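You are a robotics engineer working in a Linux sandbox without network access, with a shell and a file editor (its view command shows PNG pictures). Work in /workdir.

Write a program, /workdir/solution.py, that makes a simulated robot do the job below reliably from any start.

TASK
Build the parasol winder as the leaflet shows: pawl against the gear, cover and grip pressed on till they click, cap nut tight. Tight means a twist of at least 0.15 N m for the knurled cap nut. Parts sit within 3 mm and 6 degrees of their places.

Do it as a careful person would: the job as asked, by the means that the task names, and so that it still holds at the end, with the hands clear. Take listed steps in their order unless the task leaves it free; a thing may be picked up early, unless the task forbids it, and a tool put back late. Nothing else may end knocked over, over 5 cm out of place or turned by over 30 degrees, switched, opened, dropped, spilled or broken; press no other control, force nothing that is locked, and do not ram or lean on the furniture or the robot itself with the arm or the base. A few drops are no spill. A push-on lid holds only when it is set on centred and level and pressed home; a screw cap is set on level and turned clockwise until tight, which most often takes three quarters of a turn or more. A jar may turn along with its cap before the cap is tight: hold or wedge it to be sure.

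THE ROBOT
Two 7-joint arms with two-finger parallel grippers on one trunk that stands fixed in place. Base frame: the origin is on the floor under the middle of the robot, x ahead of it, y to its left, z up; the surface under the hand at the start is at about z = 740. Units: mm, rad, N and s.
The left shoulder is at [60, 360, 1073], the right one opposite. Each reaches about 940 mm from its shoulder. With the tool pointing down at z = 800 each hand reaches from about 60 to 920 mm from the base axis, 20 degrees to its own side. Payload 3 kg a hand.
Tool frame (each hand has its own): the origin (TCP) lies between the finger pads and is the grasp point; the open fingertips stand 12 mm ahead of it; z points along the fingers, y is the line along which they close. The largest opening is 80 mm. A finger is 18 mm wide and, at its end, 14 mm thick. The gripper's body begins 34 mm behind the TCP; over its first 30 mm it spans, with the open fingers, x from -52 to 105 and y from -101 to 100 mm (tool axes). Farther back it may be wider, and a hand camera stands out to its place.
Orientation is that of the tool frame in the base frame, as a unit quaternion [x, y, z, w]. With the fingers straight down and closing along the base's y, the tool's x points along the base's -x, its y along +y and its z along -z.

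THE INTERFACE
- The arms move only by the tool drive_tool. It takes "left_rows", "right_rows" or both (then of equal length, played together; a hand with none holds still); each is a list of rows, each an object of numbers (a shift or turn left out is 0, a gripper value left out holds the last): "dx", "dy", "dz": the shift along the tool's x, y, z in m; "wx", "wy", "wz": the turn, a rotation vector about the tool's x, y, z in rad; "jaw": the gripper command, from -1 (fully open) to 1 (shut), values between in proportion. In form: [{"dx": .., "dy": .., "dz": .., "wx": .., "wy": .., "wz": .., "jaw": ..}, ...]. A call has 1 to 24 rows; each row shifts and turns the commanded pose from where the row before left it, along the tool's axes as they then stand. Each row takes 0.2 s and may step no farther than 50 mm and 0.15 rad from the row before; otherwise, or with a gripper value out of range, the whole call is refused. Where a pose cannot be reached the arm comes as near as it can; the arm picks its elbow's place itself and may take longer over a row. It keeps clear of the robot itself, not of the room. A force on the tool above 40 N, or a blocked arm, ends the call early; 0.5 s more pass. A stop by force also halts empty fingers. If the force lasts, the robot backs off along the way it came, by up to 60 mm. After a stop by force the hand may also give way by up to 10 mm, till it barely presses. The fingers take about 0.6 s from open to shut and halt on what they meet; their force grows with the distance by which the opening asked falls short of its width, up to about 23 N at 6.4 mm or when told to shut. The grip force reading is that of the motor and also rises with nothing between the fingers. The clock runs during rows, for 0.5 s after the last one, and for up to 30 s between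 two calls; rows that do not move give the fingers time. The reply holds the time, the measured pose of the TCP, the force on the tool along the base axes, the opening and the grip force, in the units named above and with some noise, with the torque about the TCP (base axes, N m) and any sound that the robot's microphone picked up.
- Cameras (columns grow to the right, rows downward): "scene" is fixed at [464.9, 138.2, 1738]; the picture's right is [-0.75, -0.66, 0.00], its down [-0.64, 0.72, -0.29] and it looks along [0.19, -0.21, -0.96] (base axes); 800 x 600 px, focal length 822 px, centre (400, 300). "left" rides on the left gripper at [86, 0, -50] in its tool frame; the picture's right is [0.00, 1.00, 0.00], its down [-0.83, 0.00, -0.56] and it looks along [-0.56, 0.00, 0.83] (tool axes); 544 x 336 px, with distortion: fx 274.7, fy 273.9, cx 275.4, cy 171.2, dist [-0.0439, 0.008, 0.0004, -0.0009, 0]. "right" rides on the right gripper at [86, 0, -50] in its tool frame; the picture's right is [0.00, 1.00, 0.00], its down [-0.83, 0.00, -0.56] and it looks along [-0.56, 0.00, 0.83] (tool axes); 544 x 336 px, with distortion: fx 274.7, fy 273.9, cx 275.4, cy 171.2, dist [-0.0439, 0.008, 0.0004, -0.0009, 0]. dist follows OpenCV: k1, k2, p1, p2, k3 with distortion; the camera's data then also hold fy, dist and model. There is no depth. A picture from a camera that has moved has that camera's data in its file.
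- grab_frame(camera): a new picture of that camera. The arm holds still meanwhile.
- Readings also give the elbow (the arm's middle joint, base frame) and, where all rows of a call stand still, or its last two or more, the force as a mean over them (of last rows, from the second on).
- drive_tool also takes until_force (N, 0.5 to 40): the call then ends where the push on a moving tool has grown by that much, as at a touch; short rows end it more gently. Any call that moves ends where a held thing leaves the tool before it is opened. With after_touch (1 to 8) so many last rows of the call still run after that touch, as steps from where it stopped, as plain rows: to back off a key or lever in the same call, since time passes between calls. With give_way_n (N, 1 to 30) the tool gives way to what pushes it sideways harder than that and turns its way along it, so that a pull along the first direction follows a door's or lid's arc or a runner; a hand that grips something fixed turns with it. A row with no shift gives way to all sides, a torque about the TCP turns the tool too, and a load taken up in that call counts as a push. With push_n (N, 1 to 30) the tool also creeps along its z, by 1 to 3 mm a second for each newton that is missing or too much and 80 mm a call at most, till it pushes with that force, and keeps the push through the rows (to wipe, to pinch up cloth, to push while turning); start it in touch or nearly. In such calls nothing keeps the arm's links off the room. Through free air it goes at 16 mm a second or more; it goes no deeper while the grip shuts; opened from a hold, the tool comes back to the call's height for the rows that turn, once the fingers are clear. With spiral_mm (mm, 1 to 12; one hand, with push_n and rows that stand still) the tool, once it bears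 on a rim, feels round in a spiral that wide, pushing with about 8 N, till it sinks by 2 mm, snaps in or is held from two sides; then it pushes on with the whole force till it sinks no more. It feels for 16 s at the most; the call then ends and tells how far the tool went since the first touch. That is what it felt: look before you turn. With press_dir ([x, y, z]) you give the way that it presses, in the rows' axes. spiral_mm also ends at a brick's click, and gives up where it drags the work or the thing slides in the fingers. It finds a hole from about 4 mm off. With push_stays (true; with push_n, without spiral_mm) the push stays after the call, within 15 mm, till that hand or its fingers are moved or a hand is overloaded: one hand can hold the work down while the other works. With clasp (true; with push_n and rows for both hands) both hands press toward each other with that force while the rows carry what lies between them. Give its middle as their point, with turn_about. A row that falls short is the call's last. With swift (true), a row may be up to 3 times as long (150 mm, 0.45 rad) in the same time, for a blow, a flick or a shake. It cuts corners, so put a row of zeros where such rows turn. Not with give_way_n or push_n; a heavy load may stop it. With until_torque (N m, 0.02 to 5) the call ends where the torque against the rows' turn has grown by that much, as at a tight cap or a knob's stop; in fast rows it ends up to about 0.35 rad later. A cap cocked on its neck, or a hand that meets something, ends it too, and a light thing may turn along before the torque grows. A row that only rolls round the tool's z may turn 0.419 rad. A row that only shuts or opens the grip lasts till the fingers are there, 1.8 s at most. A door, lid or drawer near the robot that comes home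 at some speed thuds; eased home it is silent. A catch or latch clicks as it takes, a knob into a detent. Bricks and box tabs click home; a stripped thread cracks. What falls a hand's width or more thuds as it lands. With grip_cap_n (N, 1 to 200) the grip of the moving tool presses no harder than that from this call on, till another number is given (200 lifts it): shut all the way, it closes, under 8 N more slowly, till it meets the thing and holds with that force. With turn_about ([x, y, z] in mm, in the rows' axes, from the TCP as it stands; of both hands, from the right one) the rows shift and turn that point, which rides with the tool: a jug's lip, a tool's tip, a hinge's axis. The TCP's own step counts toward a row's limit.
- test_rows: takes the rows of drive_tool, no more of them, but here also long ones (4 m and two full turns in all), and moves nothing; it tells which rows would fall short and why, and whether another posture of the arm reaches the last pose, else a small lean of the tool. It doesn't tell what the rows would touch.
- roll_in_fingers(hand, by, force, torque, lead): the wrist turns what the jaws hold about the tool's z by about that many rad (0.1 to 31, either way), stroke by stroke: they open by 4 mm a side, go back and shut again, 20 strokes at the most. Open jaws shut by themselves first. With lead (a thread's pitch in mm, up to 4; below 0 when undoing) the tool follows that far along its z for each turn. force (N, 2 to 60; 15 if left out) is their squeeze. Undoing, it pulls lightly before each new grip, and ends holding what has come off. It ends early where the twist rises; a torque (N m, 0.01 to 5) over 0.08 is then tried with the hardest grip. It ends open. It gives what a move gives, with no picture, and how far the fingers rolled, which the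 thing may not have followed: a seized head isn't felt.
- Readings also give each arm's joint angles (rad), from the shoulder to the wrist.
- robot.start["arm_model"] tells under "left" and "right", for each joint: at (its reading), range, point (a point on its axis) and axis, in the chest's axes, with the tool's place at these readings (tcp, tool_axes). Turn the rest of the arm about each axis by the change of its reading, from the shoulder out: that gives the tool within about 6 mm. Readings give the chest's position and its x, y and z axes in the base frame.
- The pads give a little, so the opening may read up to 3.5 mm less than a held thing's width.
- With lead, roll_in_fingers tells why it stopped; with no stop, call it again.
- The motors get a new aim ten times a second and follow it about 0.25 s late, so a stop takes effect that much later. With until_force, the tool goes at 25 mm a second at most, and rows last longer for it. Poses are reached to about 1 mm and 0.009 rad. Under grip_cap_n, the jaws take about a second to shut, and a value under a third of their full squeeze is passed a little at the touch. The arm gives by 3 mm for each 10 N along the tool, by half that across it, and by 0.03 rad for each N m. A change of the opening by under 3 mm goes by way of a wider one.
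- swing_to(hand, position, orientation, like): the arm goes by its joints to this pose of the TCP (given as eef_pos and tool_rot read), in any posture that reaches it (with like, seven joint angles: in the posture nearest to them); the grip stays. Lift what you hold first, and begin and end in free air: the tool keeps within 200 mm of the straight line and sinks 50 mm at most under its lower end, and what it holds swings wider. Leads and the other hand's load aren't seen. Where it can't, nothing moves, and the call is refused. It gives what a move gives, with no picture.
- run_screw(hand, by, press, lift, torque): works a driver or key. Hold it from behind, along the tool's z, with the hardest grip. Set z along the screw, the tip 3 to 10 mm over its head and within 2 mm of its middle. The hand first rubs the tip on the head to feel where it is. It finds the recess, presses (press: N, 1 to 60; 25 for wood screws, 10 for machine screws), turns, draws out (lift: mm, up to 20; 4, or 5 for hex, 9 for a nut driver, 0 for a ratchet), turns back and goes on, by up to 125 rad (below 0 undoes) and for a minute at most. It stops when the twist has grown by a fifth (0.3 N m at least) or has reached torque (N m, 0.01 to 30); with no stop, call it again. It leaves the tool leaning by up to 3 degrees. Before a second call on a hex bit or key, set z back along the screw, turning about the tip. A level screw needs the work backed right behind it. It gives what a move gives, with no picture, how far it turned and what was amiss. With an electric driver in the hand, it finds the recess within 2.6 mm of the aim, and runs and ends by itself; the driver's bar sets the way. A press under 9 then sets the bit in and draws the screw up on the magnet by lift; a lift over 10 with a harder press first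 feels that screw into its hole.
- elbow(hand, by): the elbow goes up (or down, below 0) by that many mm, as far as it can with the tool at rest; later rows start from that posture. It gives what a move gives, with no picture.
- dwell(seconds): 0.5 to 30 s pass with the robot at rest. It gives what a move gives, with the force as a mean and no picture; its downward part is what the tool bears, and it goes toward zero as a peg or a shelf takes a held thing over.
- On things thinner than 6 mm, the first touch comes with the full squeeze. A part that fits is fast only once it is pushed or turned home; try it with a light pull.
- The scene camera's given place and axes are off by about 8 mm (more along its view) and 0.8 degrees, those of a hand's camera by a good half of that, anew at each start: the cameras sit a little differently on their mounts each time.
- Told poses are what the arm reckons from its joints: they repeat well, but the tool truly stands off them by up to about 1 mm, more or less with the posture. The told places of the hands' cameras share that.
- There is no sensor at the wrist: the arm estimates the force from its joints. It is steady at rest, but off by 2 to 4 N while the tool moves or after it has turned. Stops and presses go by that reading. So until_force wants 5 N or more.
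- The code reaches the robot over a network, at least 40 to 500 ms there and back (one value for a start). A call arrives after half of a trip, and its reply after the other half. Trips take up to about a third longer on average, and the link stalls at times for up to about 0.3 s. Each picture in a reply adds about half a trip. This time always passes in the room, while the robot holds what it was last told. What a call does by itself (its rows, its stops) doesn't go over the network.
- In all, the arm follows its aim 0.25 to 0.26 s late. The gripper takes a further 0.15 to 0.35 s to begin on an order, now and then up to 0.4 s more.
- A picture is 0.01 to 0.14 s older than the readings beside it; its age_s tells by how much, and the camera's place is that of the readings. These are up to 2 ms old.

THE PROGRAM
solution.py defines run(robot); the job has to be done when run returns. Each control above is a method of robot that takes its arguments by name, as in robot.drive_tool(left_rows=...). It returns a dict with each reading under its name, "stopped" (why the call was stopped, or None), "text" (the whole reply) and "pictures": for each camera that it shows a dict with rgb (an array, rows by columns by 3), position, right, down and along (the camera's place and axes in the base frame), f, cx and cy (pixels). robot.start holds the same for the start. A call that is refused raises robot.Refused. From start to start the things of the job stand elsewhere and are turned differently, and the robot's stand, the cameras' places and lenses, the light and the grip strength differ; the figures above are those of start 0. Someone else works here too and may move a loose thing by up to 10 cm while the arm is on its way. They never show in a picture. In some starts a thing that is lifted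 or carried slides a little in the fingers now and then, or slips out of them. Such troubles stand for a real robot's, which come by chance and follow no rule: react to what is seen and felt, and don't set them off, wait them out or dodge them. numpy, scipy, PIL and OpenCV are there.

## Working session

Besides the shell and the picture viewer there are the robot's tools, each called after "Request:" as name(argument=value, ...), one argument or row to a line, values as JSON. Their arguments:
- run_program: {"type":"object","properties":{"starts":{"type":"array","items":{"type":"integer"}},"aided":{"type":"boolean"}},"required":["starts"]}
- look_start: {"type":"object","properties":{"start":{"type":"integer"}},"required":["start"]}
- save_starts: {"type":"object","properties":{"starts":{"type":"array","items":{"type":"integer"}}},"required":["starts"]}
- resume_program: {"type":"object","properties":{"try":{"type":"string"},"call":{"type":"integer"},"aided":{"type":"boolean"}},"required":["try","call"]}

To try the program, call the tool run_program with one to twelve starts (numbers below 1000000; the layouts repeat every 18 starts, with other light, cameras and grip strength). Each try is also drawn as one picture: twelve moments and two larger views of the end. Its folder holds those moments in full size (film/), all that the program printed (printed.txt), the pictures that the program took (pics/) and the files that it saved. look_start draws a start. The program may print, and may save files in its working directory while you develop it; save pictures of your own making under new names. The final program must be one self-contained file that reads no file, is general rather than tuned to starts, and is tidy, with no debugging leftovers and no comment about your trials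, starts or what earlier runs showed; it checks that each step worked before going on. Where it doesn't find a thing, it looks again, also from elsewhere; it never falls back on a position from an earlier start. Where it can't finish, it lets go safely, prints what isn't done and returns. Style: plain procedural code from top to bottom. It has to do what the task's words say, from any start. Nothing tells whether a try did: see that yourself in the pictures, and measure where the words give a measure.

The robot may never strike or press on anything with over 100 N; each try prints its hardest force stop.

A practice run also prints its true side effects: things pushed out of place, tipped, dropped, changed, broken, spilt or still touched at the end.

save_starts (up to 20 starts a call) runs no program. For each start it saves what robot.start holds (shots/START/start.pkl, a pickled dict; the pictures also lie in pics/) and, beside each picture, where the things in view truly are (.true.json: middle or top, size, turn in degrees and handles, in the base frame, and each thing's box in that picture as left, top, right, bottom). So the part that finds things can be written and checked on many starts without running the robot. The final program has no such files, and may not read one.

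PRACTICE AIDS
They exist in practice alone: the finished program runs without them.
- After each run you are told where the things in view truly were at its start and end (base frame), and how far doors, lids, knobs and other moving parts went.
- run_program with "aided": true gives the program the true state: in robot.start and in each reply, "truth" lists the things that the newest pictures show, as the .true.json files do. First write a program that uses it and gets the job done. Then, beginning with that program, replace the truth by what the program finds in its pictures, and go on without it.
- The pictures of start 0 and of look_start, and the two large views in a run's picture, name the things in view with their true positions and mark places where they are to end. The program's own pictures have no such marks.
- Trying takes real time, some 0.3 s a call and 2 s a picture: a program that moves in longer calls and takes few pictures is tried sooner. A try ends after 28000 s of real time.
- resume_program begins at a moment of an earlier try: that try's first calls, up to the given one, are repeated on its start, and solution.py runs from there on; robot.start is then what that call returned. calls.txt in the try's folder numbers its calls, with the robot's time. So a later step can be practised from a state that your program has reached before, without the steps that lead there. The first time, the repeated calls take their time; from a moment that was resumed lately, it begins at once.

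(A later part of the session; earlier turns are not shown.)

Request:
run_program(
  starts=[18,19,20,21,22,24,26,27,28,32,33,35],
  aided=true,
)

```text
start 18: the program ran to its end; ended at 2891 s after 1714 calls; force stops 0; side effects: none; picture: runs/019_start18/film.png
truly, at the start (base frame, mm): small white bush middle [522.0, 17.0, 750.0], turned -124.0 degrees; winder spindle middle [754.0, -345.0, 782.0], turned 22.0 degrees; cord spool middle [550.0, -54.0, 749.0], turned 117.0 degrees; brass ratchet gear middle [576.0, -304.0, 755.0], turned 22.0 degrees; spacer sleeve middle [697.0, 213.0, 758.0], turned -107.0 degrees; crank arm middle [804.0, -138.0, 765.0], turned 131.0 degrees; red pawl middle [680.0, -272.0, 755.0], turned 49.0 degrees; beige winder cover middle [802.0, 223.0, 772.0], turned -105.0 degrees; knurled cap nut middle [722.0, -191.0, 759.0], turned -134.0 degrees; grey crank grip middle [758.0, -280.0, 770.0], turned -2.0 degrees; winder housing middle [660.0, -30.0, 798.0], turned -90.0 degrees; winder job board middle [695.0, -30.0, 755.0], turned -90.0 degrees
truly, at the end (base frame, mm): spacer sleeve middle [660.0, -11.0, 851.0], turned -174.0 degrees; crank arm middle [661.0, -40.0, 872.0], turned -87.0 degrees; beige winder cover middle [660.0, -29.0, 829.0], turned -89.0 degrees; knurled cap nut middle [660.0, -11.0, 882.0], turned 33.0 degrees; grey crank grip middle [864.0, 97.0, 751.0], turned 10.0 degrees

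start 19: the program ran to its end; ended at 1461 s after 920 calls; force stops 0; side effects: none; picture: runs/019_start19/film.png
truly, at the start (base frame, mm): small white bush middle [546.0, 207.0, 760.0], turned -45.0 degrees; winder spindle middle [757.0, -5.0, 793.0], turned -45.0 degrees; cord spool middle [467.0, 104.0, 749.0], turned -20.0 degrees; brass ratchet gear middle [521.0, -266.0, 755.0], turned -52.0 degrees; spacer sleeve middle [619.0, 290.0, 747.0], turned 151.0 degrees; crank arm middle [575.0, -366.0, 760.0], turned -95.0 degrees; red pawl middle [707.0, -261.0, 755.0], turned -29.0 degrees; beige winder cover middle [728.0, 138.0, 772.0], turned 165.0 degrees; knurled cap nut middle [613.0, -208.0, 759.0], turned -35.0 degrees; grey crank grip middle [766.0, -242.0, 770.0], turned 36.0 degrees; winder housing middle [610.0, -30.0, 798.0], turned -90.0 degrees; winder job board middle [645.0, -30.0, 755.0], turned -90.0 degrees; winder leaflet middle [926.0, -25.0, 873.0], turned -92.0 degrees
truly, at the end (base frame, mm): spacer sleeve middle [611.0, -11.0, 851.0], turned -179.0 degrees; crank arm middle [611.0, -40.0, 871.0], turned -89.0 degrees; beige winder cover middle [610.0, -30.0, 829.0], turned -90.0 degrees; knurled cap nut middle [610.0, -12.0, 882.0], turned 151.0 degrees; grey crank grip middle [611.0, -72.0, 886.0], turned -1.0 degrees

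start 20: the program ran to its end; ended at 1024 s after 628 calls; force stops 0; side effects: none; picture: runs/019_start20/film.png
truly, at the start (base frame, mm): small white bush middle [713.0, 289.0, 749.0], turned -120.0 degrees; winder spindle middle [841.0, 31.0, 793.0], turned 101.0 degrees; cord spool middle [725.0, 211.0, 760.0], turned 124.0 degrees; brass ratchet gear middle [665.0, -275.0, 755.0], turned 90.0 degrees; spacer sleeve middle [610.0, -47.0, 751.0], turned 93.0 degrees; crank arm middle [840.0, -32.0, 765.0], turned -38.0 degrees; red pawl middle [798.0, -243.0, 755.0], turned -55.0 degrees; beige winder cover middle [851.0, 191.0, 772.0], turned -80.0 degrees; knurled cap nut middle [717.0, -219.0, 759.0], turned -150.0 degrees; grey crank grip middle [836.0, -309.0, 770.0], turned 178.0 degrees; winder housing middle [710.0, -30.0, 798.0], turned -90.0 degrees; winder job board middle [745.0, -30.0, 755.0], turned -90.0 degrees
truly, at the end (base frame, mm): small white bush middle [710.0, -12.0, 805.0], turned -152.0 degrees; winder spindle middle [710.0, -11.0, 840.0], turned -152.0 degrees; cord spool middle [709.0, -11.0, 827.0], turned 87.0 degrees; brass ratchet gear middle [710.0, -12.0, 840.0], turned 89.0 degrees; spacer sleeve middle [610.0, -47.0, 751.0], turned 93.0 degrees; crank arm middle [840.0, -32.0, 765.0], turned -38.0 degrees; red pawl middle [753.0, -111.0, 767.0], turned 56.0 degrees; beige winder cover middle [851.0, 191.0, 772.0], turned -80.0 degrees; knurled cap nut middle [717.0, -219.0, 759.0], turned -150.0 degrees; grey crank grip middle [836.0, -309.0, 770.0], turned 178.0 degrees

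start 21: the program ran to its end; ended at 1551 s after 1043 calls; force stops 0; side effects: none; picture: runs/019_start21/film.png
truly, at the start (base frame, mm): small white bush middle [508.0, 121.0, 749.0], turned 46.0 degrees; winder spindle middle [619.0, -249.0, 793.0], turned 84.0 degrees; cord spool middle [512.0, -1.0, 757.0], turned -58.0 degrees; brass ratchet gear middle [530.0, -176.0, 755.0], turned -152.0 degrees; spacer sleeve middle [530.0, 172.0, 758.0], turned 16.0 degrees; crank arm middle [712.0, -38.0, 765.0], turned -118.0 degrees; red pawl middle [655.0, -195.0, 755.0], turned 70.0 degrees; beige winder cover middle [739.0, 246.0, 772.0], turned 62.0 degrees; knurled cap nut middle [622.0, -129.0, 759.0], turned -170.0 degrees; grey crank grip middle [684.0, -263.0, 770.0], turned 110.0 degrees; winder housing middle [610.0, 20.0, 798.0], turned -90.0 degrees; winder job board middle [645.0, 20.0, 755.0], turned -90.0 degrees
truly, at the end (base frame, mm): brass ratchet gear middle [610.0, 38.0, 840.0], turned -161.0 degrees; spacer sleeve middle [610.0, 38.0, 851.0], turned -86.0 degrees; crank arm middle [610.0, 9.0, 871.0], turned -91.0 degrees; beige winder cover middle [610.0, 20.0, 829.0], turned -90.0 degrees; knurled cap nut middle [610.0, 37.0, 882.0], turned 58.0 degrees; grey crank grip middle [610.0, -23.0, 886.0], turned 51.0 degrees

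start 22: the program did not end by itself; ended at 161 s after 124 calls; force stops 0; side effects: none; picture: runs/019_start22/film.png
truly, at the start (base frame, mm): small white bush middle [722.0, 236.0, 760.0], turned -96.0 degrees; winder spindle middle [501.0, 192.0, 782.0], turned 86.0 degrees; cord spool middle [490.0, 355.0, 749.0], turned -158.0 degrees; brass ratchet gear middle [508.0, -162.0, 751.0], turned -120.0 degrees; spacer sleeve middle [735.0, 278.0, 758.0], turned 172.0 degrees; crank arm middle [625.0, -244.0, 754.0], turned 179.0 degrees; red pawl middle [619.0, -139.0, 755.0], turned -75.0 degrees; beige winder cover middle [710.0, 154.0, 772.0], turned 89.0 degrees; knurled cap nut middle [609.0, -81.0, 759.0], turned 84.0 degrees; grey crank grip middle [753.0, -144.0, 770.0], turned -44.0 degrees; winder housing middle [610.0, 70.0, 798.0], turned -90.0 degrees; winder job board middle [645.0, 70.0, 755.0], turned -90.0 degrees
truly, at the end (base frame, mm): small white bush middle [722.0, 236.0, 760.0], turned -96.0 degrees; winder spindle middle [501.0, 192.0, 782.0], turned 86.0 degrees; cord spool middle [490.0, 355.0, 749.0], turned -158.0 degrees; brass ratchet gear middle [508.0, -162.0, 751.0], turned -120.0 degrees; spacer sleeve middle [735.0, 278.0, 758.0], turned 172.0 degrees; red pawl middle [619.0, -139.0, 755.0], turned -75.0 degrees; beige winder cover middle [710.0, 154.0, 772.0], turned 89.0 degrees; knurled cap nut middle [609.0, -81.0, 759.0], turned 84.0 degrees; grey crank grip middle [753.0, -144.0, 770.0], turned -44.0 degrees; winder housing middle [610.0, 70.0, 798.0], turned -90.0 degrees; winder job board middle [645.0, 70.0, 755.0], turned -90.0 degrees; winder leaflet middle [932.0, 116.0, 873.0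], turned -90.0 degrees
calib [610.45 70.79 751.23] -89.72 0.38

start 24: the program ran to its end; ended at 1355 s after 824 calls; force stops 0; side effects: none; picture: runs/019_start24/film.png
truly, at the start (base frame, mm): small white bush middle [526.0, 287.0, 760.0], turned 174.0 degrees; winder spindle middle [757.0, 3.0, 793.0], turned -30.0 degrees; cord spool middle [509.0, 104.0, 756.0], turned -34.0 degrees; brass ratchet gear middle [529.0, -243.0, 755.0], turned -32.0 degrees; spacer sleeve middle [696.0, 125.0, 758.0], turned -142.0 degrees; crank arm middle [706.0, -293.0, 761.0], turned -19.0 degrees; red pawl middle [642.0, -248.0, 755.0], turned 92.0 degrees; beige winder cover middle [673.0, 274.0, 772.0], turned -17.0 degrees; knurled cap nut middle [613.0, -142.0, 759.0], turned -134.0 degrees; grey crank grip middle [765.0, -210.0, 770.0], turned -19.0 degrees; winder housing middle [610.0, 20.0, 798.0], turned -90.0 degrees; winder job board middle [645.0, 20.0, 755.0], turned -90.0 degrees; winder leaflet middle [908.0, -92.0, 873.0], turned -87.0 degrees
truly, at the end (base frame, mm): spacer sleeve middle [611.0, 38.0, 851.0], turned -94.0 degrees; crank arm middle [611.0, 9.0, 871.0], turned -90.0 degrees; beige winder cover middle [610.0, 20.0, 829.0], turned -90.0 degrees; knurled cap nut middle [611.0, 38.0, 882.0], turned 60.0 degrees; grey crank grip middle [611.0, -22.0, 886.0], turned -41.0 degrees

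start 26: the program ran to its end; ended at 1773 s after 946 calls; force stops 0; side effects: none; picture: runs/019_start26/film.png
truly, at the start (base frame, mm): small white bush middle [560.0, -198.0, 749.0], turned 99.0 degrees; winder spindle middle [749.0, -320.0, 793.0], turned -98.0 degrees; cord spool middle [671.0, 228.0, 757.0], turned -146.0 degrees; brass ratchet gear middle [567.0, -341.0, 754.0], turned -35.0 degrees; spacer sleeve middle [808.0, -94.0, 758.0], turned -23.0 degrees; crank arm middle [832.0, -375.0, 754.0], turned 94.0 degrees; red pawl middle [653.0, -277.0, 755.0], turned 154.0 degrees; beige winder cover middle [772.0, 39.0, 772.0], turned -91.0 degrees; knurled cap nut middle [700.0, -240.0, 759.0], turned 90.0 degrees; grey crank grip middle [792.0, -279.0, 770.0], turned -175.0 degrees; winder housing middle [660.0, -80.0, 798.0], turned -90.0 degrees; winder job board middle [695.0, -80.0, 755.0], turned -90.0 degrees
truly, at the end (base frame, mm): spacer sleeve middle [661.0, -61.0, 851.0], turned 87.0 degrees; crank arm middle [661.0, -90.0, 871.0], turned -90.0 degrees; beige winder cover middle [660.0, -80.0, 829.0], turned -90.0 degrees; knurled cap nut middle [661.0, -62.0, 882.0], turned -99.0 degrees; grey crank grip middle [661.0, -122.0, 886.0], turned 141.0 degrees

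start 27: the program did not end by itself; ended at 175 s after 124 calls; force stops 0; side effects: none; picture: runs/019_start27/film.png
truly, at the start (base frame, mm): small white bush middle [779.0, 277.0, 749.0], turned -123.0 degrees; winder spindle middle [526.0, 150.0, 793.0], turned 93.0 degrees; cord spool middle [769.0, -11.0, 760.0], turned 100.0 degrees; brass ratchet gear middle [361.0, -80.0, 744.0], turned -73.0 degrees; spacer sleeve middle [509.0, 22.0, 752.0], turned -112.0 degrees; crank arm middle [481.0, -135.0, 754.0], turned -109.0 degrees; red pawl middle [634.0, -238.0, 755.0], turned 48.0 degrees; beige winder cover middle [742.0, 180.0, 772.0], turned -65.0 degrees; knurled cap nut middle [616.0, -140.0, 759.0], turned -64.0 degrees; grey crank grip middle [694.0, -207.0, 770.0], turned -85.0 degrees; winder housing middle [610.0, 20.0, 798.0], turned -90.0 degrees; winder job board middle [645.0, 20.0, 755.0], turned -90.0 degrees
truly, at the end (base frame, mm): small white bush middle [779.0, 277.0, 749.0], turned -123.0 degrees; winder spindle middle [526.0, 150.0, 793.0], turned 93.0 degrees; brass ratchet gear middle [361.0, -80.0, 744.0], turned -73.0 degrees; spacer sleeve middle [509.0, 22.0, 752.0], turned -112.0 degrees; crank arm middle [481.0, -135.0, 754.0], turned -109.0 degrees; red pawl middle [634.0, -238.0, 755.0], turned 48.0 degrees; beige winder cover middle [742.0, 180.0, 772.0], turned -65.0 degrees; knurled cap nut middle [616.0, -140.0, 759.0], turned -64.0 degrees; grey crank grip middle [694.0, -207.0, 770.0], turned -85.0 degrees; winder housing middle [610.0, 20.0, 798.0], turned -90.0 degrees; winder job board middle [645.0, 20.0, 755.0], turned -90.0 degrees; winder leaflet middle [918.0, 13.0,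 873.0], turned -86.0 degrees
calib [609.35 19.42 750.97] -89.92 0.44

start 28: the program ran to its end; ended at 1627 s after 925 calls; force stops 0; side effects: none; picture: runs/019_start28/film.png
truly, at the start (base frame, mm): small white bush middle [521.0, 15.0, 760.0], turned 111.0 degrees; winder spindle middle [513.0, 84.0, 782.0], turned 19.0 degrees; cord spool middle [524.0, 197.0, 760.0], turned -129.0 degrees; brass ratchet gear middle [434.0, -219.0, 744.0], turned -142.0 degrees; spacer sleeve middle [616.0, 220.0, 758.0], turned -94.0 degrees; crank arm middle [628.0, -299.0, 762.0], turned 94.0 degrees; red pawl middle [575.0, -230.0, 755.0], turned 148.0 degrees; beige winder cover middle [720.0, 210.0, 772.0], turned -90.0 degrees; knurled cap nut middle [583.0, -182.0, 759.0], turned -64.0 degrees; grey crank grip middle [728.0, -254.0, 770.0], turned -99.0 degrees; winder housing middle [610.0, 20.0, 798.0], turned -90.0 degrees; winder job board middle [645.0, 20.0, 755.0], turned -90.0 degrees; winder leaflet middle [905.0, -39.0, 873.0], turned -91.0 degrees
truly, at the end (base frame, mm): winder spindle middle [610.0, 38.0, 840.0], turned 29.0 degrees; spacer sleeve middle [610.0, 38.0, 851.0], turned 139.0 degrees; crank arm middle [520.0, -340.0, 751.0], turned -73.0 degrees; beige winder cover middle [610.0, 20.0, 829.0], turned -90.0 degrees; knurled cap nut middle [583.0, -182.0, 759.0], turned -64.0 degrees; grey crank grip middle [728.0, -254.0, 770.0], turned -99.0 degrees

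start 32: the program ran to its end; ended at 1245 s after 793 calls; force stops 0; side effects: none; picture: runs/019_start32/film.png
truly, at the start (base frame, mm): small white bush middle [500.0, 135.0, 749.0], turned 154.0 degrees; winder spindle middle [699.0, 127.0, 793.0], turned -169.0 degrees; cord spool middle [609.0, 298.0, 760.0], turned -30.0 degrees; brass ratchet gear middle [537.0, -228.0, 755.0], turned 67.0 degrees; spacer sleeve middle [482.0, 53.0, 747.0], turned -149.0 degrees; crank arm middle [721.0, -22.0, 765.0], turned 138.0 degrees; red pawl middle [613.0, -253.0, 755.0], turned -140.0 degrees; beige winder cover middle [711.0, 271.0, 772.0], turned -25.0 degrees; knurled cap nut middle [619.0, -160.0, 759.0], turned -17.0 degrees; grey crank grip middle [726.0, -263.0, 770.0], turned -159.0 degrees; winder housing middle [610.0, 20.0, 798.0], turned -90.0 degrees; winder job board middle [645.0, 20.0, 755.0], turned -90.0 degrees
truly, at the end (base frame, mm): brass ratchet gear middle [609.0, 39.0, 840.0], turned 84.0 degrees; spacer sleeve middle [610.0, 39.0, 851.0], turned 147.0 degrees; crank arm middle [610.0, 10.0, 872.0], turned -89.0 degrees; beige winder cover middle [610.0, 20.0, 829.0], turned -90.0 degrees; knurled cap nut middle [609.0, 38.0, 882.0], turned -123.0 degrees; grey crank grip middle [611.0, -22.0, 886.0], turned 151.0 degrees

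start 33: the program ran to its end; ended at 2362 s after 1252 calls; force stops 0; side effects: none; picture: runs/019_start33/film.png
truly, at the start (base frame, mm): small white bush middle [483.0, 114.0, 749.0], turned -41.0 degrees; winder spindle middle [727.0, 7.0, 793.0], turned -96.0 degrees; cord spool middle [512.0, -75.0, 757.0], turned -131.0 degrees; brass ratchet gear middle [565.0, -275.0, 755.0], turned 90.0 degrees; spacer sleeve middle [495.0, 250.0, 747.0], turned 25.0 degrees; crank arm middle [473.0, -135.0, 754.0], turned 170.0 degrees; red pawl middle [669.0, -305.0, 755.0], turned 106.0 degrees; beige winder cover middle [700.0, 226.0, 772.0], turned 140.0 degrees; knurled cap nut middle [673.0, -172.0, 759.0], turned -90.0 degrees; grey crank grip middle [737.0, -287.0, 770.0], turned 107.0 degrees; winder housing middle [610.0, -30.0, 798.0], turned -90.0 degrees; winder job board middle [645.0, -30.0, 755.0], turned -90.0 degrees; winder leaflet middle [912.0, 34.0, 873.0], turned -92.0 degrees
truly, at the end (base frame, mm): brass ratchet gear middle [610.0, -11.0, 840.0], turned 145.0 degrees; spacer sleeve middle [611.0, -11.0, 851.0], turned -35.0 degrees; crank arm middle [611.0, -40.0, 872.0], turned -89.0 degrees; beige winder cover middle [610.0, -30.0, 829.0], turned -91.0 degrees; knurled cap nut middle [611.0, -11.0, 882.0], turned 118.0 degrees; grey crank grip middle [611.0, -71.0, 886.0], turned 71.0 degrees

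start 35: the program ran to its end; ended at 1648 s after 943 calls; force stops 0; side effects: none; picture: runs/019_start35/film.png
truly, at the start (base frame, mm): small white bush middle [694.0, -37.0, 760.0], turned 98.0 degrees; winder spindle middle [633.0, -282.0, 793.0], turned 35.0 degrees; cord spool middle [494.0, 20.0, 749.0], turned 13.0 degrees; brass ratchet gear middle [553.0, -361.0, 755.0], turned 168.0 degrees; spacer sleeve middle [556.0, 231.0, 752.0], turned 109.0 degrees; crank arm middle [495.0, -125.0, 760.0], turned -124.0 degrees; red pawl middle [684.0, -316.0, 755.0], turned -171.0 degrees; beige winder cover middle [712.0, 127.0, 772.0], turned -100.0 degrees; knurled cap nut middle [670.0, -218.0, 759.0], turned 81.0 degrees; grey crank grip middle [767.0, -278.0, 770.0], turned -74.0 degrees; winder housing middle [610.0, -80.0, 798.0], turned -90.0 degrees; winder job board middle [645.0, -80.0, 755.0], turned -90.0 degrees
truly, at the end (base frame, mm): spacer sleeve middle [611.0, -61.0, 851.0], turned -68.0 degrees; crank arm middle [611.0, -89.0, 872.0], turned -91.0 degrees; beige winder cover middle [610.0, -80.0, 829.0], turned -90.0 degrees; knurled cap nut middle [611.0, -61.0, 882.0], turned -91.0 degrees; grey crank grip middle [610.0, -121.0, 887.0], turned -92.0 degrees; winder housing middle [610.0, -80.0, 798.0], turned -90.0 degrees
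```

```bash
cd /workdir; dev/sum 019
```

```text
## 019_start18
# 162 [rise, rise] r [ -51.6 -149.6 192.5] F [ 1.1 -1.7 1.4] w 0.0 [heard: thud, the held thing left the tool; the commanded pose is now the measured one]
Trying again: the bush slipped in or from the fingers.
Trying again: the gear slipped in or from the fingers.
twists 64 .. 0.0 -0.0 0.1 0.2 0.6 1.4 1.8
Trying again: the grip slipped in or from the fingers.
# 1168 [insert, travel] r [ 41.6 3.3 174.6] F [2.6 3.5 0.3] w 0.0 [heard: thud, the held thing left the tool; the commanded pose is now the measured one]
Trying again: the grip slipped in or from the fingers.
# 1315 [put_down, travel] r [ 9. -26.4 193.7] F [-1.7 -1.7 2.9] w 0.0 [heard: thud, the held thing left the tool; the commanded pose is now the measured one]
Trying again: the grip slipped in or from the fingers.
      7 Trying again: no hand can get at the grip.
Stopped because ten attempts failed. Not done: fit the grip, line up the grip, click home the cover.
elbows [389, 386] maxF (15, 316)
END 9 {cover} <spindle -18,0 z47 y177 t0> <pawl 14,6 z85 y222 t0> <cover -0,0 z56 y1 t0> <crank 11,1 z107 y3 t0> <nut -18,0 z123 y123 t0> <grip -126,204 z-16 y100 t90> 3114
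## 019_start19
# 397 [insert, travel] l [-76.1 2.6 192.8] F [ 0.7 -0.9 0.8] w 0.0 [heard: thud, the held thing left the tool; the commanded pose is now the measured one]
Trying again: the spacer slipped in or from the fingers.
twists 64 .. 0.2 0.0 0.2 0.3 0.7 1.7 2.3
elbows [384, 385] maxF (14, 337)
END 10 {grip, cover} <spindle -19,0 z47 y55 t1> <pawl 13,6 z85 y221 t0> <cover -0,0 z56 y0 t0> <crank 10,1 z106 y1 t1> <nut -18,0 z123 y241 t1> <grip 42,1 z116 y89 t1> 1860
## 019_start20
# 337 [insert, travel] r [ 56.7 26.8 192.4] F [-1.4 0.3 -2.3] w 0.0 [heard: thud, the held thing left the tool; the commanded pose is now the measured one]
Trying again: the pawl slipped in or from the fingers.
Stopped because the pawl was not found. Not done: fit the pawl, turn into place the pawl, fit the spacer, fit the cover, fit the crank, fit the nut, tighten the nut, fit the grip, line up the grip, click home the cover.
elbows [392, 389] maxF (5, 544)
END 4 set() <spindle -19,0 z47 y298 t0> <pawl 81,43 z12 y146 t0> <spacer 17,-100 z-16 y183 t90> <cover -221,141 z0 y10 t0> <crank 2,130 z0 y52 t0> <nut 189,7 z0 y300 t0> <grip 279,126 z0 y268 t0> 1175
## 019_start21
Trying again: the nut is not where it was seen.
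twists 63 .. -0.0 -0.0 -0.0 -0.0 0.1 0.7 2.2
elbows [386, 385] maxF (8, 581)
END 10 {grip, cover} <spindle -18,0 z47 y174 t1> <pawl 14,7 z85 y222 t0> <cover -0,0 z56 y0 t0> <crank 11,0 z106 y359 t1> <nut -17,0 z123 y148 t1> <grip 43,0 z116 y141 t1> 1927
## 019_start22
## 019_start24
twists 64 .. 0.0 0.0 -0.1 0.3 0.4 1.4 1.9
elbows [385, 385] maxF (10, 484)
END 10 {cover, grip} <spindle -18,1 z47 y355 t1> <pawl 14,6 z85 y221 t0> <cover -0,0 z56 y0 t0> <crank 11,1 z106 y0 t1> <nut -18,1 z123 y150 t1> <grip 42,1 z116 y49 t1> 1921
## 019_start26
# 579 [insert, press] r [-18.7 3. 122.8] F [-2.6 -1.5 6.5] w 22.8 [went: [3.4, 2.8, 0.1], heard: pop]
twists 64 .. -0.1 0.1 0.1 0.3 0.6 1.4 1.9
elbows [385, 386] maxF (7, 914)
END 10 {cover, grip} <spindle -19,1 z47 y54 t1> <pawl 14,6 z85 y225 t0> <cover -0,0 z56 y0 t0> <crank 10,1 z106 y0 t1> <nut -18,1 z123 y351 t1> <grip 42,1 z116 y231 t1> 2336
## 019_start27
## 019_start28
# 540 [rise, rise] r [346.7 21.1 192.7] F [0.9 1.2 0.9] w 0.0 [heard: thud, the held thing left the tool; the commanded pose is now the measured one]
Trying again: the crank slipped in or from the fingers.
Stopped because the crank was not found. Not done: fit the crank, fit the nut, tighten the nut, fit the grip, line up the grip, click home the cover.
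elbows [391, 385] maxF (11, 174)
END 7 {cover} <spindle -18,0 z47 y119 t0> <pawl 14,5 z85 y222 t0> <cover -0,0 z56 y0 t0> <crank 360,-90 z-14 y17 t90> <nut 202,-27 z0 y26 t0> <grip 274,118 z0 y351 t0> 1494
## 019_start32
twists 63 .. 0.0 0.0 -0.0 -0.2 0.2 0.7 1.8
elbows [382, 386] maxF (13, 402)
END 10 {grip, cover} <spindle -19,-1 z47 y236 t0> <pawl 14,5 z85 y221 t0> <cover -0,0 z56 y0 t0> <crank 10,0 z106 y1 t0> <nut -18,-1 z123 y327 t0> <grip 42,1 z116 y241 t0> 1710
## 019_start33
# 191 [rise, rise] l [-37.1 116.4 193.4] F [0.6 0.9 0.7] w 0.0 [heard: thud, the held thing left the tool; the commanded pose is now the measured one]
Trying again: the spindle slipped in or from the fingers.
Trying again: the gear slipped in or from the fingers.
Trying again: the spacer is not where it was seen.
twists 63 .. 0.1 0.1 0.1 -0.0 0.4 0.7 1.9
elbows [391, 390] maxF (7, 841)
END 10 {grip, cover} <spindle -19,1 z47 y236 t1> <pawl 14,6 z85 y222 t0> <cover -0,0 z56 y359 t0> <crank 10,1 z106 y1 t1> <nut -19,1 z123 y208 t1> <grip 41,1 z116 y161 t1> 2442
## 019_start35
Trying again: the bush is not where it was seen.
twists 65 .. 0.1 0.1 0.2 0.7 1.0 1.4 2.4
elbows [386, 385] maxF (8, 858)
END 10 {grip, cover} <spindle -19,1 z47 y174 t0> <pawl 13,6 z85 y221 t0> <cover -0,0 z56 y0 t0> <crank 9,1 z106 y359 t0> <nut -19,1 z123 y359 t0> <grip 41,0 z117 y358 t0> 2116
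```

```bash
cd /workdir; ls; ls dev; ls runs | tail -15; tail -n 20 runs/019_start22/printed.txt; tail -n 5 runs/019_start22/calls.txt; tail -n 20 runs/019_start27/printed.txt; wc -l dev/p*.py
```

```text
dev
pics
runs
shots
solution.py
start0
base0.py
calib.pkl
common.py
dbg.py
e1.py
e2.py
e3.py
e4.py
e5.py
jl.py
lf.py
meas.py
mk.py
mksnap.py
old
p1_geom.py
p2_shapes.py
p3_vis.py
p4_move.py
p5_find.py
p6_plan.py
p7_look.py
p8_hold.py
p9_work.py
partsA.pkl
partsB.pkl
show
sub.py
sum
t1.py
t10.py
t11.py
t12.py
t2.py
t3.py
t4.py
t5.py
t6.py
t7.py
t8.py
t9.py
why.py
x1.py
x2.py
x3.py
x4.py
x5.py
017_start29
017_start31
018_start31
019_start18
019_start19
019_start20
019_start21
019_start22
019_start24
019_start26
019_start27
019_start28
019_start32
019_start33
019_start35
calib [610.45 70.79 751.23] -89.72 0.38
120 155.3 s drive_tool
121 157.8 s swing_to
122 159.2 s drive_tool
123 160.4 s dwell
124 160.6 s grab_frame
calib [609.35 19.42 750.97] -89.92 0.44
  136 dev/p1_geom.py
   61 dev/p2_shapes.py
  167 dev/p3_vis.py
  165 dev/p4_move.py
  257 dev/p5_find.py
  181 dev/p6_plan.py
  155 dev/p7_look.py
  147 dev/p8_hold.py
  172 dev/p9_work.py
 1441 total
```

```bash
cd /workdir; cat dev/p1_geom.py dev/p2_shapes.py dev/p3_vis.py
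```

```text
"""Builds the parasol winder: bush, spindle, spool, gear, pawl, spacer, cover, crank, nut, grip.

Lengths are in mm and angles in rad. A pose is a 4x4 matrix. Each part's own frame has its origin
at the foot of its bore, with z up the bore. Parts are found by matching their edges in the
pictures of the hand cameras, which are first calibrated on the housing.
"""
import cv2
import numpy as np
from scipy import ndimage, spatial
from scipy.spatial.transform import Rotation

# ---------------------------------------------------------------- poses

UP = np.array([0.0, 0.0, 1.0])
inv = np.linalg.inv
norm = np.linalg.norm


def frame(place=(0, 0, 0), axes=np.eye(3)):
    pose = np.eye(4)
    pose[:3, :3], pose[:3, 3] = axes, place
    return pose


def shift(x=0.0, y=0.0, z=0.0):
    return frame((x, y, z))


def turn(x=0.0, y=0.0, z=0.0):
    return frame(axes=cv2.Rodrigues(np.array([x, y, z], float))[0])


def turn_of(pose):
    return Rotation.from_matrix(pose[:3, :3]).as_rotvec()


def carry(pose, points):
    return np.asarray(points, float) @ pose[:3, :3].T + pose[:3, 3]


def about(point, motion):
    return shift(*point) @ motion @ inv(shift(*point))


def yaw_of(pose):
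    return np.arctan2(pose[1, 0], pose[0, 0])


def tilt_of(pose):
    return np.arccos(np.clip(pose[2, 2], -1, 1))


def wrap(angle, period=2 * np.pi):
    return (angle + period / 2) % period - period / 2


def between(a, b, share):
    axes = (a @ turn(*(share * turn_of(inv(a) @ b))))[:3, :3]
    return frame(a[:3, 3] + share * (b[:3, 3] - a[:3, 3]), axes)


# ---------------------------------------------------------------- shapes

def ring(radius, corners=36, x=0.0, y=0.0, start=0.0):
    angle = start + np.arange(corners) * 2 * np.pi / corners
    return np.c_[x + radius * np.cos(angle), y + radius * np.sin(angle)]


def slab(length, width, x=0.0, y=0.0):
    return np.array([[1, 1], [-1, 1], [-1, -1], [1, -1]]) * [length / 2, width / 2] + [x, y]


def star(*rings):
    return np.stack(rings, 1).reshape(-1, 2)


def inside(shape, points):
    cell = np.rint((points[..., :2] - shape["corner"]) / shape["grain"]).astype(int)
    column = np.clip(cell[..., 0], 0, shape["top"].shape[1] - 1)
    row = np.clip(cell[..., 1], 0, shape["top"].shape[0] - 1)
    return (points[..., 2] > shape["bottom"][row, column]) & (points[..., 2] < shape["top"][row, column])


def prism_edges(outline, low, high, side, spacing):
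    """Rows of: point, tangent, the normals of the two faces that meet there, and 1 if they meet smoothly."""
    rows = []
    along = np.c_[np.roll(outline, -1, 0) - outline, np.zeros(len(outline))]
    length = norm(along, axis=1)
    along /= length[:, None]
    outward = side * np.cross(along, UP)
    for i, corner in enumerate(outline):
        count = max(1, round(length[i] / spacing))
        for share in (np.arange(count) + 0.5) / count:
            point = corner + share * length[i] * along[i, :2]
            rows.append([*point, high, *along[i], *outward[i], *UP, 0])
            rows.append([*point, low, *along[i], *outward[i], *-UP, 0])
        count = round((high - low) / spacing) if side > 0 else 0
        for share in (np.arange(count) + 0.5) / max(count, 1):
            smooth = outward[i] @ outward[i - 1] > 0.8
            rows.append([*corner, low + share * (high - low), *UP, *outward[i], *outward[i - 1], smooth])
    return rows


def build_shape(solids, holes=(), spacing=1.2, grain=0.2):
    """A thing made of upright prisms (outline, low, high): its height maps and its edge points."""
    corners = np.vstack([np.c_[outline, np.full(len(outline), z)] for outline, *levels in solids for z in levels])
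    corner = corners[:, :2].min(0) - 2
    size = np.ceil((corners[:, :2].max(0) + 2 - corner) / grain).astype(int)[::-1]
    bottom, top = np.full(size, 1e3), np.full(size, -1e3)
    rows = []
    for side, prisms in ((1, solids), (-1, holes)):
        for outline, low, high in prisms:
            cells = np.rint((outline - corner) / grain * 16).astype(np.int32)
            area = cv2.fillPoly(np.zeros(size, np.uint8), [cells], 1, shift=4) > 0
            if side > 0:
                bottom[area], top[area] = np.minimum(bottom[area], low), np.maximum(top[area], high)
            elif high < top[area].max():
                bottom[area] = high
            else:
                top[area] = low
            rows += prism_edges(outline, low, high, side, spacing)
    shape = {"corner": corner, "grain": grain, "bottom": bottom, "top": top, "solids": solids, "corners": corners,
             "middle": (corners.min(0) + corners.max(0)) / 2, "span": norm(np.ptp(corners, axis=0))}
    rows = np.array(rows)
    level = rows[:, 5] == 0
    beside = rows[:, :3] + 2 * grain * (rows[:, 6:9] + np.where(level, -1, 1)[:, None] * rows[:, 9:12])
    shape["edges"] = rows[~inside(shape, beside)]
    return shape


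def barrelled(shape, heights, swell):
    """Widens a round shape by a factor that changes with the height, and rounds off its top."""
    edges = shape["edges"]
    edges[:, :2] *= np.interp(edges[:, 2], heights, swell)[:, None]
    edges[edges[:, 2] == heights[-1], 12] = 1
    return shape


HEX_BORE = ring(6.65, 6)
SHAPES = {
    "bush": build_shape([(ring(8), 0, 11.7), (ring(12.1), 11.7, 18.6)], [(ring(5.3), 0, 18.6)]),
    "spindle": build_shape([(ring(4.9, 20), 0, 16), (ring(11.1), 16, 19), (ring(6.35, 6), 19, 74),
                            (ring(3.8, 20), 74, 83.2)]),
    "spool": build_shape([(ring(19.1, 90), 0, 2.2), (ring(17, 90), 2.2, 15.6), (ring(19.1, 90), 15.6, 18)],
                         [(HEX_BORE, 0, 18)]),
    "gear": build_shape([(star(ring(17.7, 12, start=-0.105), ring(20.45, 12)), 0, 8)], [(HEX_BORE, 0, 8)]),
    "pawl": build_shape([(ring(7), 0, 8.7), (np.array([[22.5, 1.3], [3.4, 5.5], [3.4, -5.5], [22.5, -1.3]]), 0, 8.7)],
                        [(ring(3.25, 20), 0, 8.7)]),
    "spacer": build_shape([(ring(11.6), 0, 13.6)], [(ring(6.8), 0, 13.6)]),
    "cover": build_shape([(slab(109.4, 57.4, 18), 0, 42.6)], [(ring(12.5), 39, 42.6)], 2.0, 0.3),
    "crank": build_shape([(ring(12), 0, 16), (slab(52, 13, 34), 0, 9.7), (ring(9, 30, 60.3), 0, 10),
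                          (ring(4.05, 20, 60.3), 10, 27.2)], [(HEX_BORE, 0, 16)]),
    "nut": build_shape([(star(ring(12.1, 10, start=-0.314), ring(13.4, 10, start=-0.07), ring(13.4, 10, start=0.07)),
                         0, 10.2), (ring(10.7), 10.2, 13.8)], [(ring(4.3, 20), 0, 9)]),
    "grip": barrelled(build_shape([(ring(10.2), 0, 37.2)], [(ring(4.45, 20), 0, 20)]),
                      (0, 12, 24, 35, 37.2), (1.06, 1.135, 1.135, 1.09, 1)),
    "housing": build_shape(
        [(slab(200, 110), 0, 11.8), (slab(110, 58), 11.8, 56), (ring(8.1, 30, 20, 11), 56, 85.4),
         (ring(2.9, 20, 20, 11), 85.4, 94.5), (ring(2, 12, 15.6, -6), 56, 92.5)]
        + [(ring(5.7, 6, x, y, np.pi / 6), 11.8, 14.8) for x in (-86.6, 86.6) for y in (-43.4, 43.4)],
        [(ring(8.3, 36, -18), 44, 56)], 3.0, 0.3),
    "pole": build_shape([(slab(210, 39), 12, 43), (slab(210, 26), 12, 52), (slab(108, 56), 12, 59),
                         (slab(32, 62, 78), 12, 30), (slab(32, 62, -78), 12, 30)], (), 4.0, 0.5),
    "blocks": build_shape([(slab(30, 30, -160, -40), 0, 20), (slab(30, 30, 160, -40), 0, 20)], (), 3.0, 0.5),
    "board": build_shape([(slab(600, 250, 0, 35), -10.6, 0)], (), 4.0, 0.5),
    "mat": build_shape([(slab(594, 244, 0, 35), -0.1, 0)], (), 4.0, 0.5),
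    "leaflet": build_shape([(slab(420, 297, 0, 154.5), 0, 0.1), (slab(124, 68.5, 118, 52.8), 0, 0.1)], (), 6.0, 1.0),
}
FIXED = ("housing", "pole", "blocks", "board")
ORDER = ("bush", "spindle", "spool", "gear", "pawl", "spacer", "cover", "crank", "nut", "grip")
TABLE_HEIGHT = 740.0
BOARD_THICKNESS = 10.6
LEAFLET_SLOPE = 1.05

# How many times a part looks the same in a full turn about its bore; 0 for round ones.
FOLDS = {"bush": 0, "spindle": 6, "spool": 6, "gear": 6, "pawl": 1,
         "spacer": 0, "cover": 1, "crank": 1, "nut": 10, "grip": 0}
# The turns about its own x in which a toppled part comes to rest.
TOPPLED = {"bush": (1.23, np.pi), "spindle": (1.67,), "spool": (1.57,), "gear": (np.pi,), "pawl": (),
           "spacer": (1.57,), "cover": (), "crank": (), "nut": (1.57, np.pi), "grip": (1.57, np.pi)}
# Warmth, greenness and brightness against the grey table.
COLOURS = {"cover": (0.3, 0.05, 0.05), "spool": (-0.78, -0.02, -0.35), "gear": (1.15, 0.33, -0.55),
           "pawl": (1.05, -0.35, -0.5), "crank": (0.22, -0.03, -0.7), "nut": (0, 0, -0.95), "bush": (0.09, 0.02, 0.17),
           "spindle": (0.02, 0.03, -0.35), "grip": (-0.01, 0, -0.12), "spacer": (0.02, 0.02, -0.3)}
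HAND_SHADOW = np.array([0.05, 0, -0.22])


def finger_boxes(width):
    """Both fingers as boxes (low corner, high corner) in the tool frame."""
    boxes = np.array([[(-9, 0, -8), (9, 14, 12)], [(-10, 6, -19), (10, 21, -8)], [(-11, 11, -38), (11, 27, -19)]], float)
    boxes[:, :, 1] += width / 2
    return np.vstack([boxes, np.sort(boxes * [1, -1, 1], axis=1)])


def box_corners(boxes):
    picks = np.array(list(np.ndindex(2, 2, 2)))
    return boxes[:, picks, np.arange(3)]


# ---------------------------------------------------------------- pictures and edge matching

CAMERA = frame((86.3, -0.5, -50.8), Rotation.from_rotvec((-0.4686, -0.4678, 1.5207)).as_matrix())


def make_view(picture, width, mount):
    """A hand camera's picture, made ready for edge matching; the fingers hide what lies outside the width."""
    axes = np.array([picture["right"], picture["down"], picture["along"]]).T
    rgb = cv2.GaussianBlur(np.asarray(picture["rgb"], np.float32), (0, 0), 0.8)
    tone = np.log(rgb + 40)
    slope = np.dstack([cv2.Scharr(tone, cv2.CV_32F, 1, 0), cv2.Scharr(tone, cv2.CV_32F, 0, 1)]) / 32
    view = {"rgb": rgb, "slope": slope, "grain": float(np.percentile(norm(slope, axis=2), 35)) + 0.005,
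            "told": frame(picture["position"], Rotation.from_matrix(axes).as_matrix()), "width": width,
            "focal": np.array([picture["f"], picture.get("fy", picture["f"])]),
            "centre": np.array([picture["cx"], picture["cy"]]), "dist": picture.get("dist", np.zeros(5))}
    return mounted(view, mount)


def mounted(view, mount):
    """Sets a view's camera pose, where mount is the true camera in the told one's frame, and masks the fingers."""
    view["pose"] = view["told"] @ mount
    view["tool"] = view["told"] @ inv(CAMERA)
    fingers = silhouette(view, carry(view["tool"], box_corners(finger_boxes(view["width"]))), 3)
    view["free"] = np.pad(1 - fingers[3:-3, 3:-3], 3)
    return view


def silhouette(view, bodies, margin=0):
    """The pixels that convex bodies, each given by its corners, cover."""
    mask = np.zeros(view["rgb"].shape[:2], np.uint8)
    for corners in bodies:
        corners = corners[carry(inv(view["pose"]), corners)[:, 2] > 20]
        if len(corners):
            cv2.fillConvexPoly(mask, cv2.convexHull(np.rint(project(view, corners)).astype(np.int32)), 1)
    return cv2.dilate(mask, np.ones((2 * margin + 1, 2 * margin + 1), np.uint8))


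def bodies_of(name, pose):
    return [carry(pose, np.c_[np.vstack([outline, outline]), np.repeat((low, high), len(outline))])
            for outline, low, high in SHAPES[name]["solids"]]


def project(view, points):
    local = (points - view["pose"][:3, 3]) @ view["pose"][:3, :3]
    x, y = np.moveaxis(np.clip(local[..., :2] / np.maximum(local[..., 2:], 1), -3, 3), -1, 0)
    k1, k2, p1, p2 = view["dist"][:4]
    r2 = x * x + y * y
    scale = 1 + r2 * (k1 + k2 * r2)
    bent = np.stack([x * scale + 2 * p1 * x * y + p2 * (r2 + 2 * x * x),
                     y * scale + 2 * p2 * x * y + p1 * (r2 + 2 * y * y)], -1)
    return bent * view["focal"] + view["centre"]


def sample(image, pixels, how=cv2.INTER_LINEAR):
    pixels = np.asarray(pixels, np.float32)
    if pixels.size == 0:
        return np.zeros(pixels.shape[:-1] + image.shape[2:], image.dtype)
    values = cv2.remap(image, pixels.reshape(len(pixels), -1, 2), None, how)
    return values.reshape(pixels.shape[:-1] + image.shape[2:])


def hidden(shape, points, eye):
    ray = eye - points
    ray /= norm(ray, axis=1)[:, None]
    steps = np.geomspace(3 * shape["grain"], shape["span"], 36)
    return inside(shape, points[:, None] + steps[:, None] * ray[:, None]).any(1)


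def seen_edges(view, shape, pose, others=(), every=1):
    """The edge points of a shape that a view shows: places, pixels, normals in the picture, on the outline or not."""
    eye = carry(inv(pose), view["pose"][:3, 3])
    rows = shape["edges"]
    ray = eye - rows[:, :3]
    first, second = (ray * rows[:, 6:9]).sum(1) > 0, (ray * rows[:, 9:12]).sum(1) > 0
    outline = first != second
    keep = np.flatnonzero(outline | (first & (rows[:, 12] == 0)))[::every]
    rows, outline = rows[keep], outline[keep]
    lifted = rows[:, :3] + 1.5 * shape["grain"] * (rows[:, 6:9] + rows[:, 9:12])
    points = carry(pose, rows[:, :3])
    pixels = project(view, points)
    keep = ~hidden(shape, lifted, eye) & (sample(view["free"], pixels, cv2.INTER_NEAREST) > 0)
    for other, place in others:
        keep &= ~hidden(other, carry(inv(place), points + UP), carry(inv(place), view["pose"][:3, 3]))
    along = project(view, carry(pose, rows[:, :3] + 0.2 * rows[:, 3:6])) - pixels
    length = norm(along, axis=1)
    keep &= length > 0.04 * view["focal"][0] / norm(eye)
    normal = along[:, ::-1] * [1, -1] / np.maximum(length, 1e-9)[:, None]
    return points[keep], pixels[keep], normal[keep], outline[keep]


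def edge_strength(view, pixels, normal):
    """How clearly an edge runs across each normal, in units of the picture's grain."""
    slope = sample(view["slope"], pixels)
    nx, ny = normal[:, None, :1], normal[:, None, 1:]
    across = norm(slope[..., :3] * nx + slope[..., 3:] * ny, axis=-1)
    along = norm(slope[..., :3] * ny - slope[..., 3:] * nx, axis=-1)
    return np.maximum(across - along, 0) / view["grain"], across


def match_edges(view, shape, pose, reach, others=()):
    """For each seen edge point: place, pixels per mm of its motion, offset to the picture's edge, weight."""
    points, pixels, normal, outline = seen_edges(view, shape, pose, others)
    offsets = np.arange(-reach - 0.5, reach + 0.75, 0.5)
    strength, across = edge_strength(view, pixels[:, None] + offsets[:, None] * normal[:, None], normal)
    across = ndimage.gaussian_filter1d(across, 0.8, axis=1, mode="nearest")
    peak = (across[:, 1:-1] >= across[:, :-2]) & (across[:, 1:-1] > across[:, 2:])
    merit = peak * np.sqrt(strength[:, 1:-1]) * np.exp(-(offsets[1:-1] / reach) ** 2)
    each, best = np.arange(len(points)), merit.argmax(1) + 1
    before, at, after = (across[each, best + k] for k in (-1, 0, 1))
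    offset = offsets[best] + 0.25 * np.clip((after - before) / np.maximum(2 * at - before - after, 1e-9), -1, 1)
    clear = strength[each, best] ** 2 * peak[each, best - 1]
    gain = np.stack([((project(view, points + step) - pixels) * normal).sum(1) for step in np.eye(3) / 10], 1) * 10
    return points, gain, offset, clear / (clear + 4) * np.where(outline, 1, 0.6) / (1 + (3 * offset / reach) ** 2) ** 2


def edge_maps(view):
    """For eight directions, how clearly an edge runs across that direction at or next to each pixel."""
    if "maps" not in view:
        across = [norm(view["slope"][..., :3] * np.cos(angle) + view["slope"][..., 3:] * np.sin(angle), axis=2)
                  for angle in np.arange(8, dtype=np.float32) * np.pi / 8]
        clear = (np.maximum(np.array(across) - np.roll(across, 4, 0), 0) / view["grain"]) ** 2
        view["maps"] = np.array([cv2.GaussianBlur(255 * view["free"] * c / (c + 4), (0, 0), 0.7) for c in clear], np.uint8)
    return view["maps"]


def sweep(views, shape, pose, offsets, others=(), every=3):
    """How well a shape's edges match, from 0 to 1, when its pose is shifted by each of the offsets."""
    total, count = np.zeros(len(offsets)), 30.0 / every
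    for view in views:
        points, pixels, normal, outline = seen_edges(view, shape, pose, others, every)
        gain = np.stack([project(view, points + step) - pixels for step in np.eye(3)], -1)
        column, row = np.rint(pixels[..., None] + gain @ offsets.T).astype(int).transpose(1, 0, 2)
        direction = np.rint(np.arctan2(normal[:, 1], normal[:, 0]) * 8 / np.pi).astype(int) % 8
        maps, weight = edge_maps(view), np.where(outline, 1, 0.4)
        total += weight @ maps[direction[:, None], row.clip(0, maps.shape[1] - 1), column.clip(0, maps.shape[2] - 1)]
        count += weight.sum()
    return total / count / 255


def grid(reach_x, reach_y, step):
    x, y = np.meshgrid(*(step * np.arange(-(reach // step), reach // step + 1) for reach in (reach_x, reach_y)))
    return np.c_[x.ravel(), y.ravel(), np.zeros(x.size)]


def refine(views, shape, pose, spread, reaches=(4, 4, 3, 2, 2), others=(), axes=np.eye(3)):
    """Fits a pose to the edges; spread is how far it may be off along and about the given axes."""
    stiffness, moved = np.diag(1 / np.square(spread)), np.zeros(6)
    for reach in reaches:
        middle = carry(pose, shape["middle"])
        normal, push = stiffness.copy(), -stiffness @ moved
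        for view in views:
            points, gain, offset, weight = match_edges(view, shape, pose, reach, others)
            rows = np.c_[gain @ axes, np.cross(points - middle, gain) @ axes]
            normal += rows.T @ (rows * weight[:, None])
            push += rows.T @ (weight * offset)
        step = np.linalg.solve(normal, push)
        moved += step
        pose = shift(*(axes @ step[:3])) @ about(middle, turn(*(axes @ step[3:]))) @ pose
    return pose


def agreement(views, shape, pose, others=()):
    """The share of a shape's seen edges that lie right on edges of the pictures."""
    weights = np.concatenate([match_edges(view, shape, pose, 4, others)[3] for view in views] + [np.zeros(15)])
    return float(weights.mean())
```

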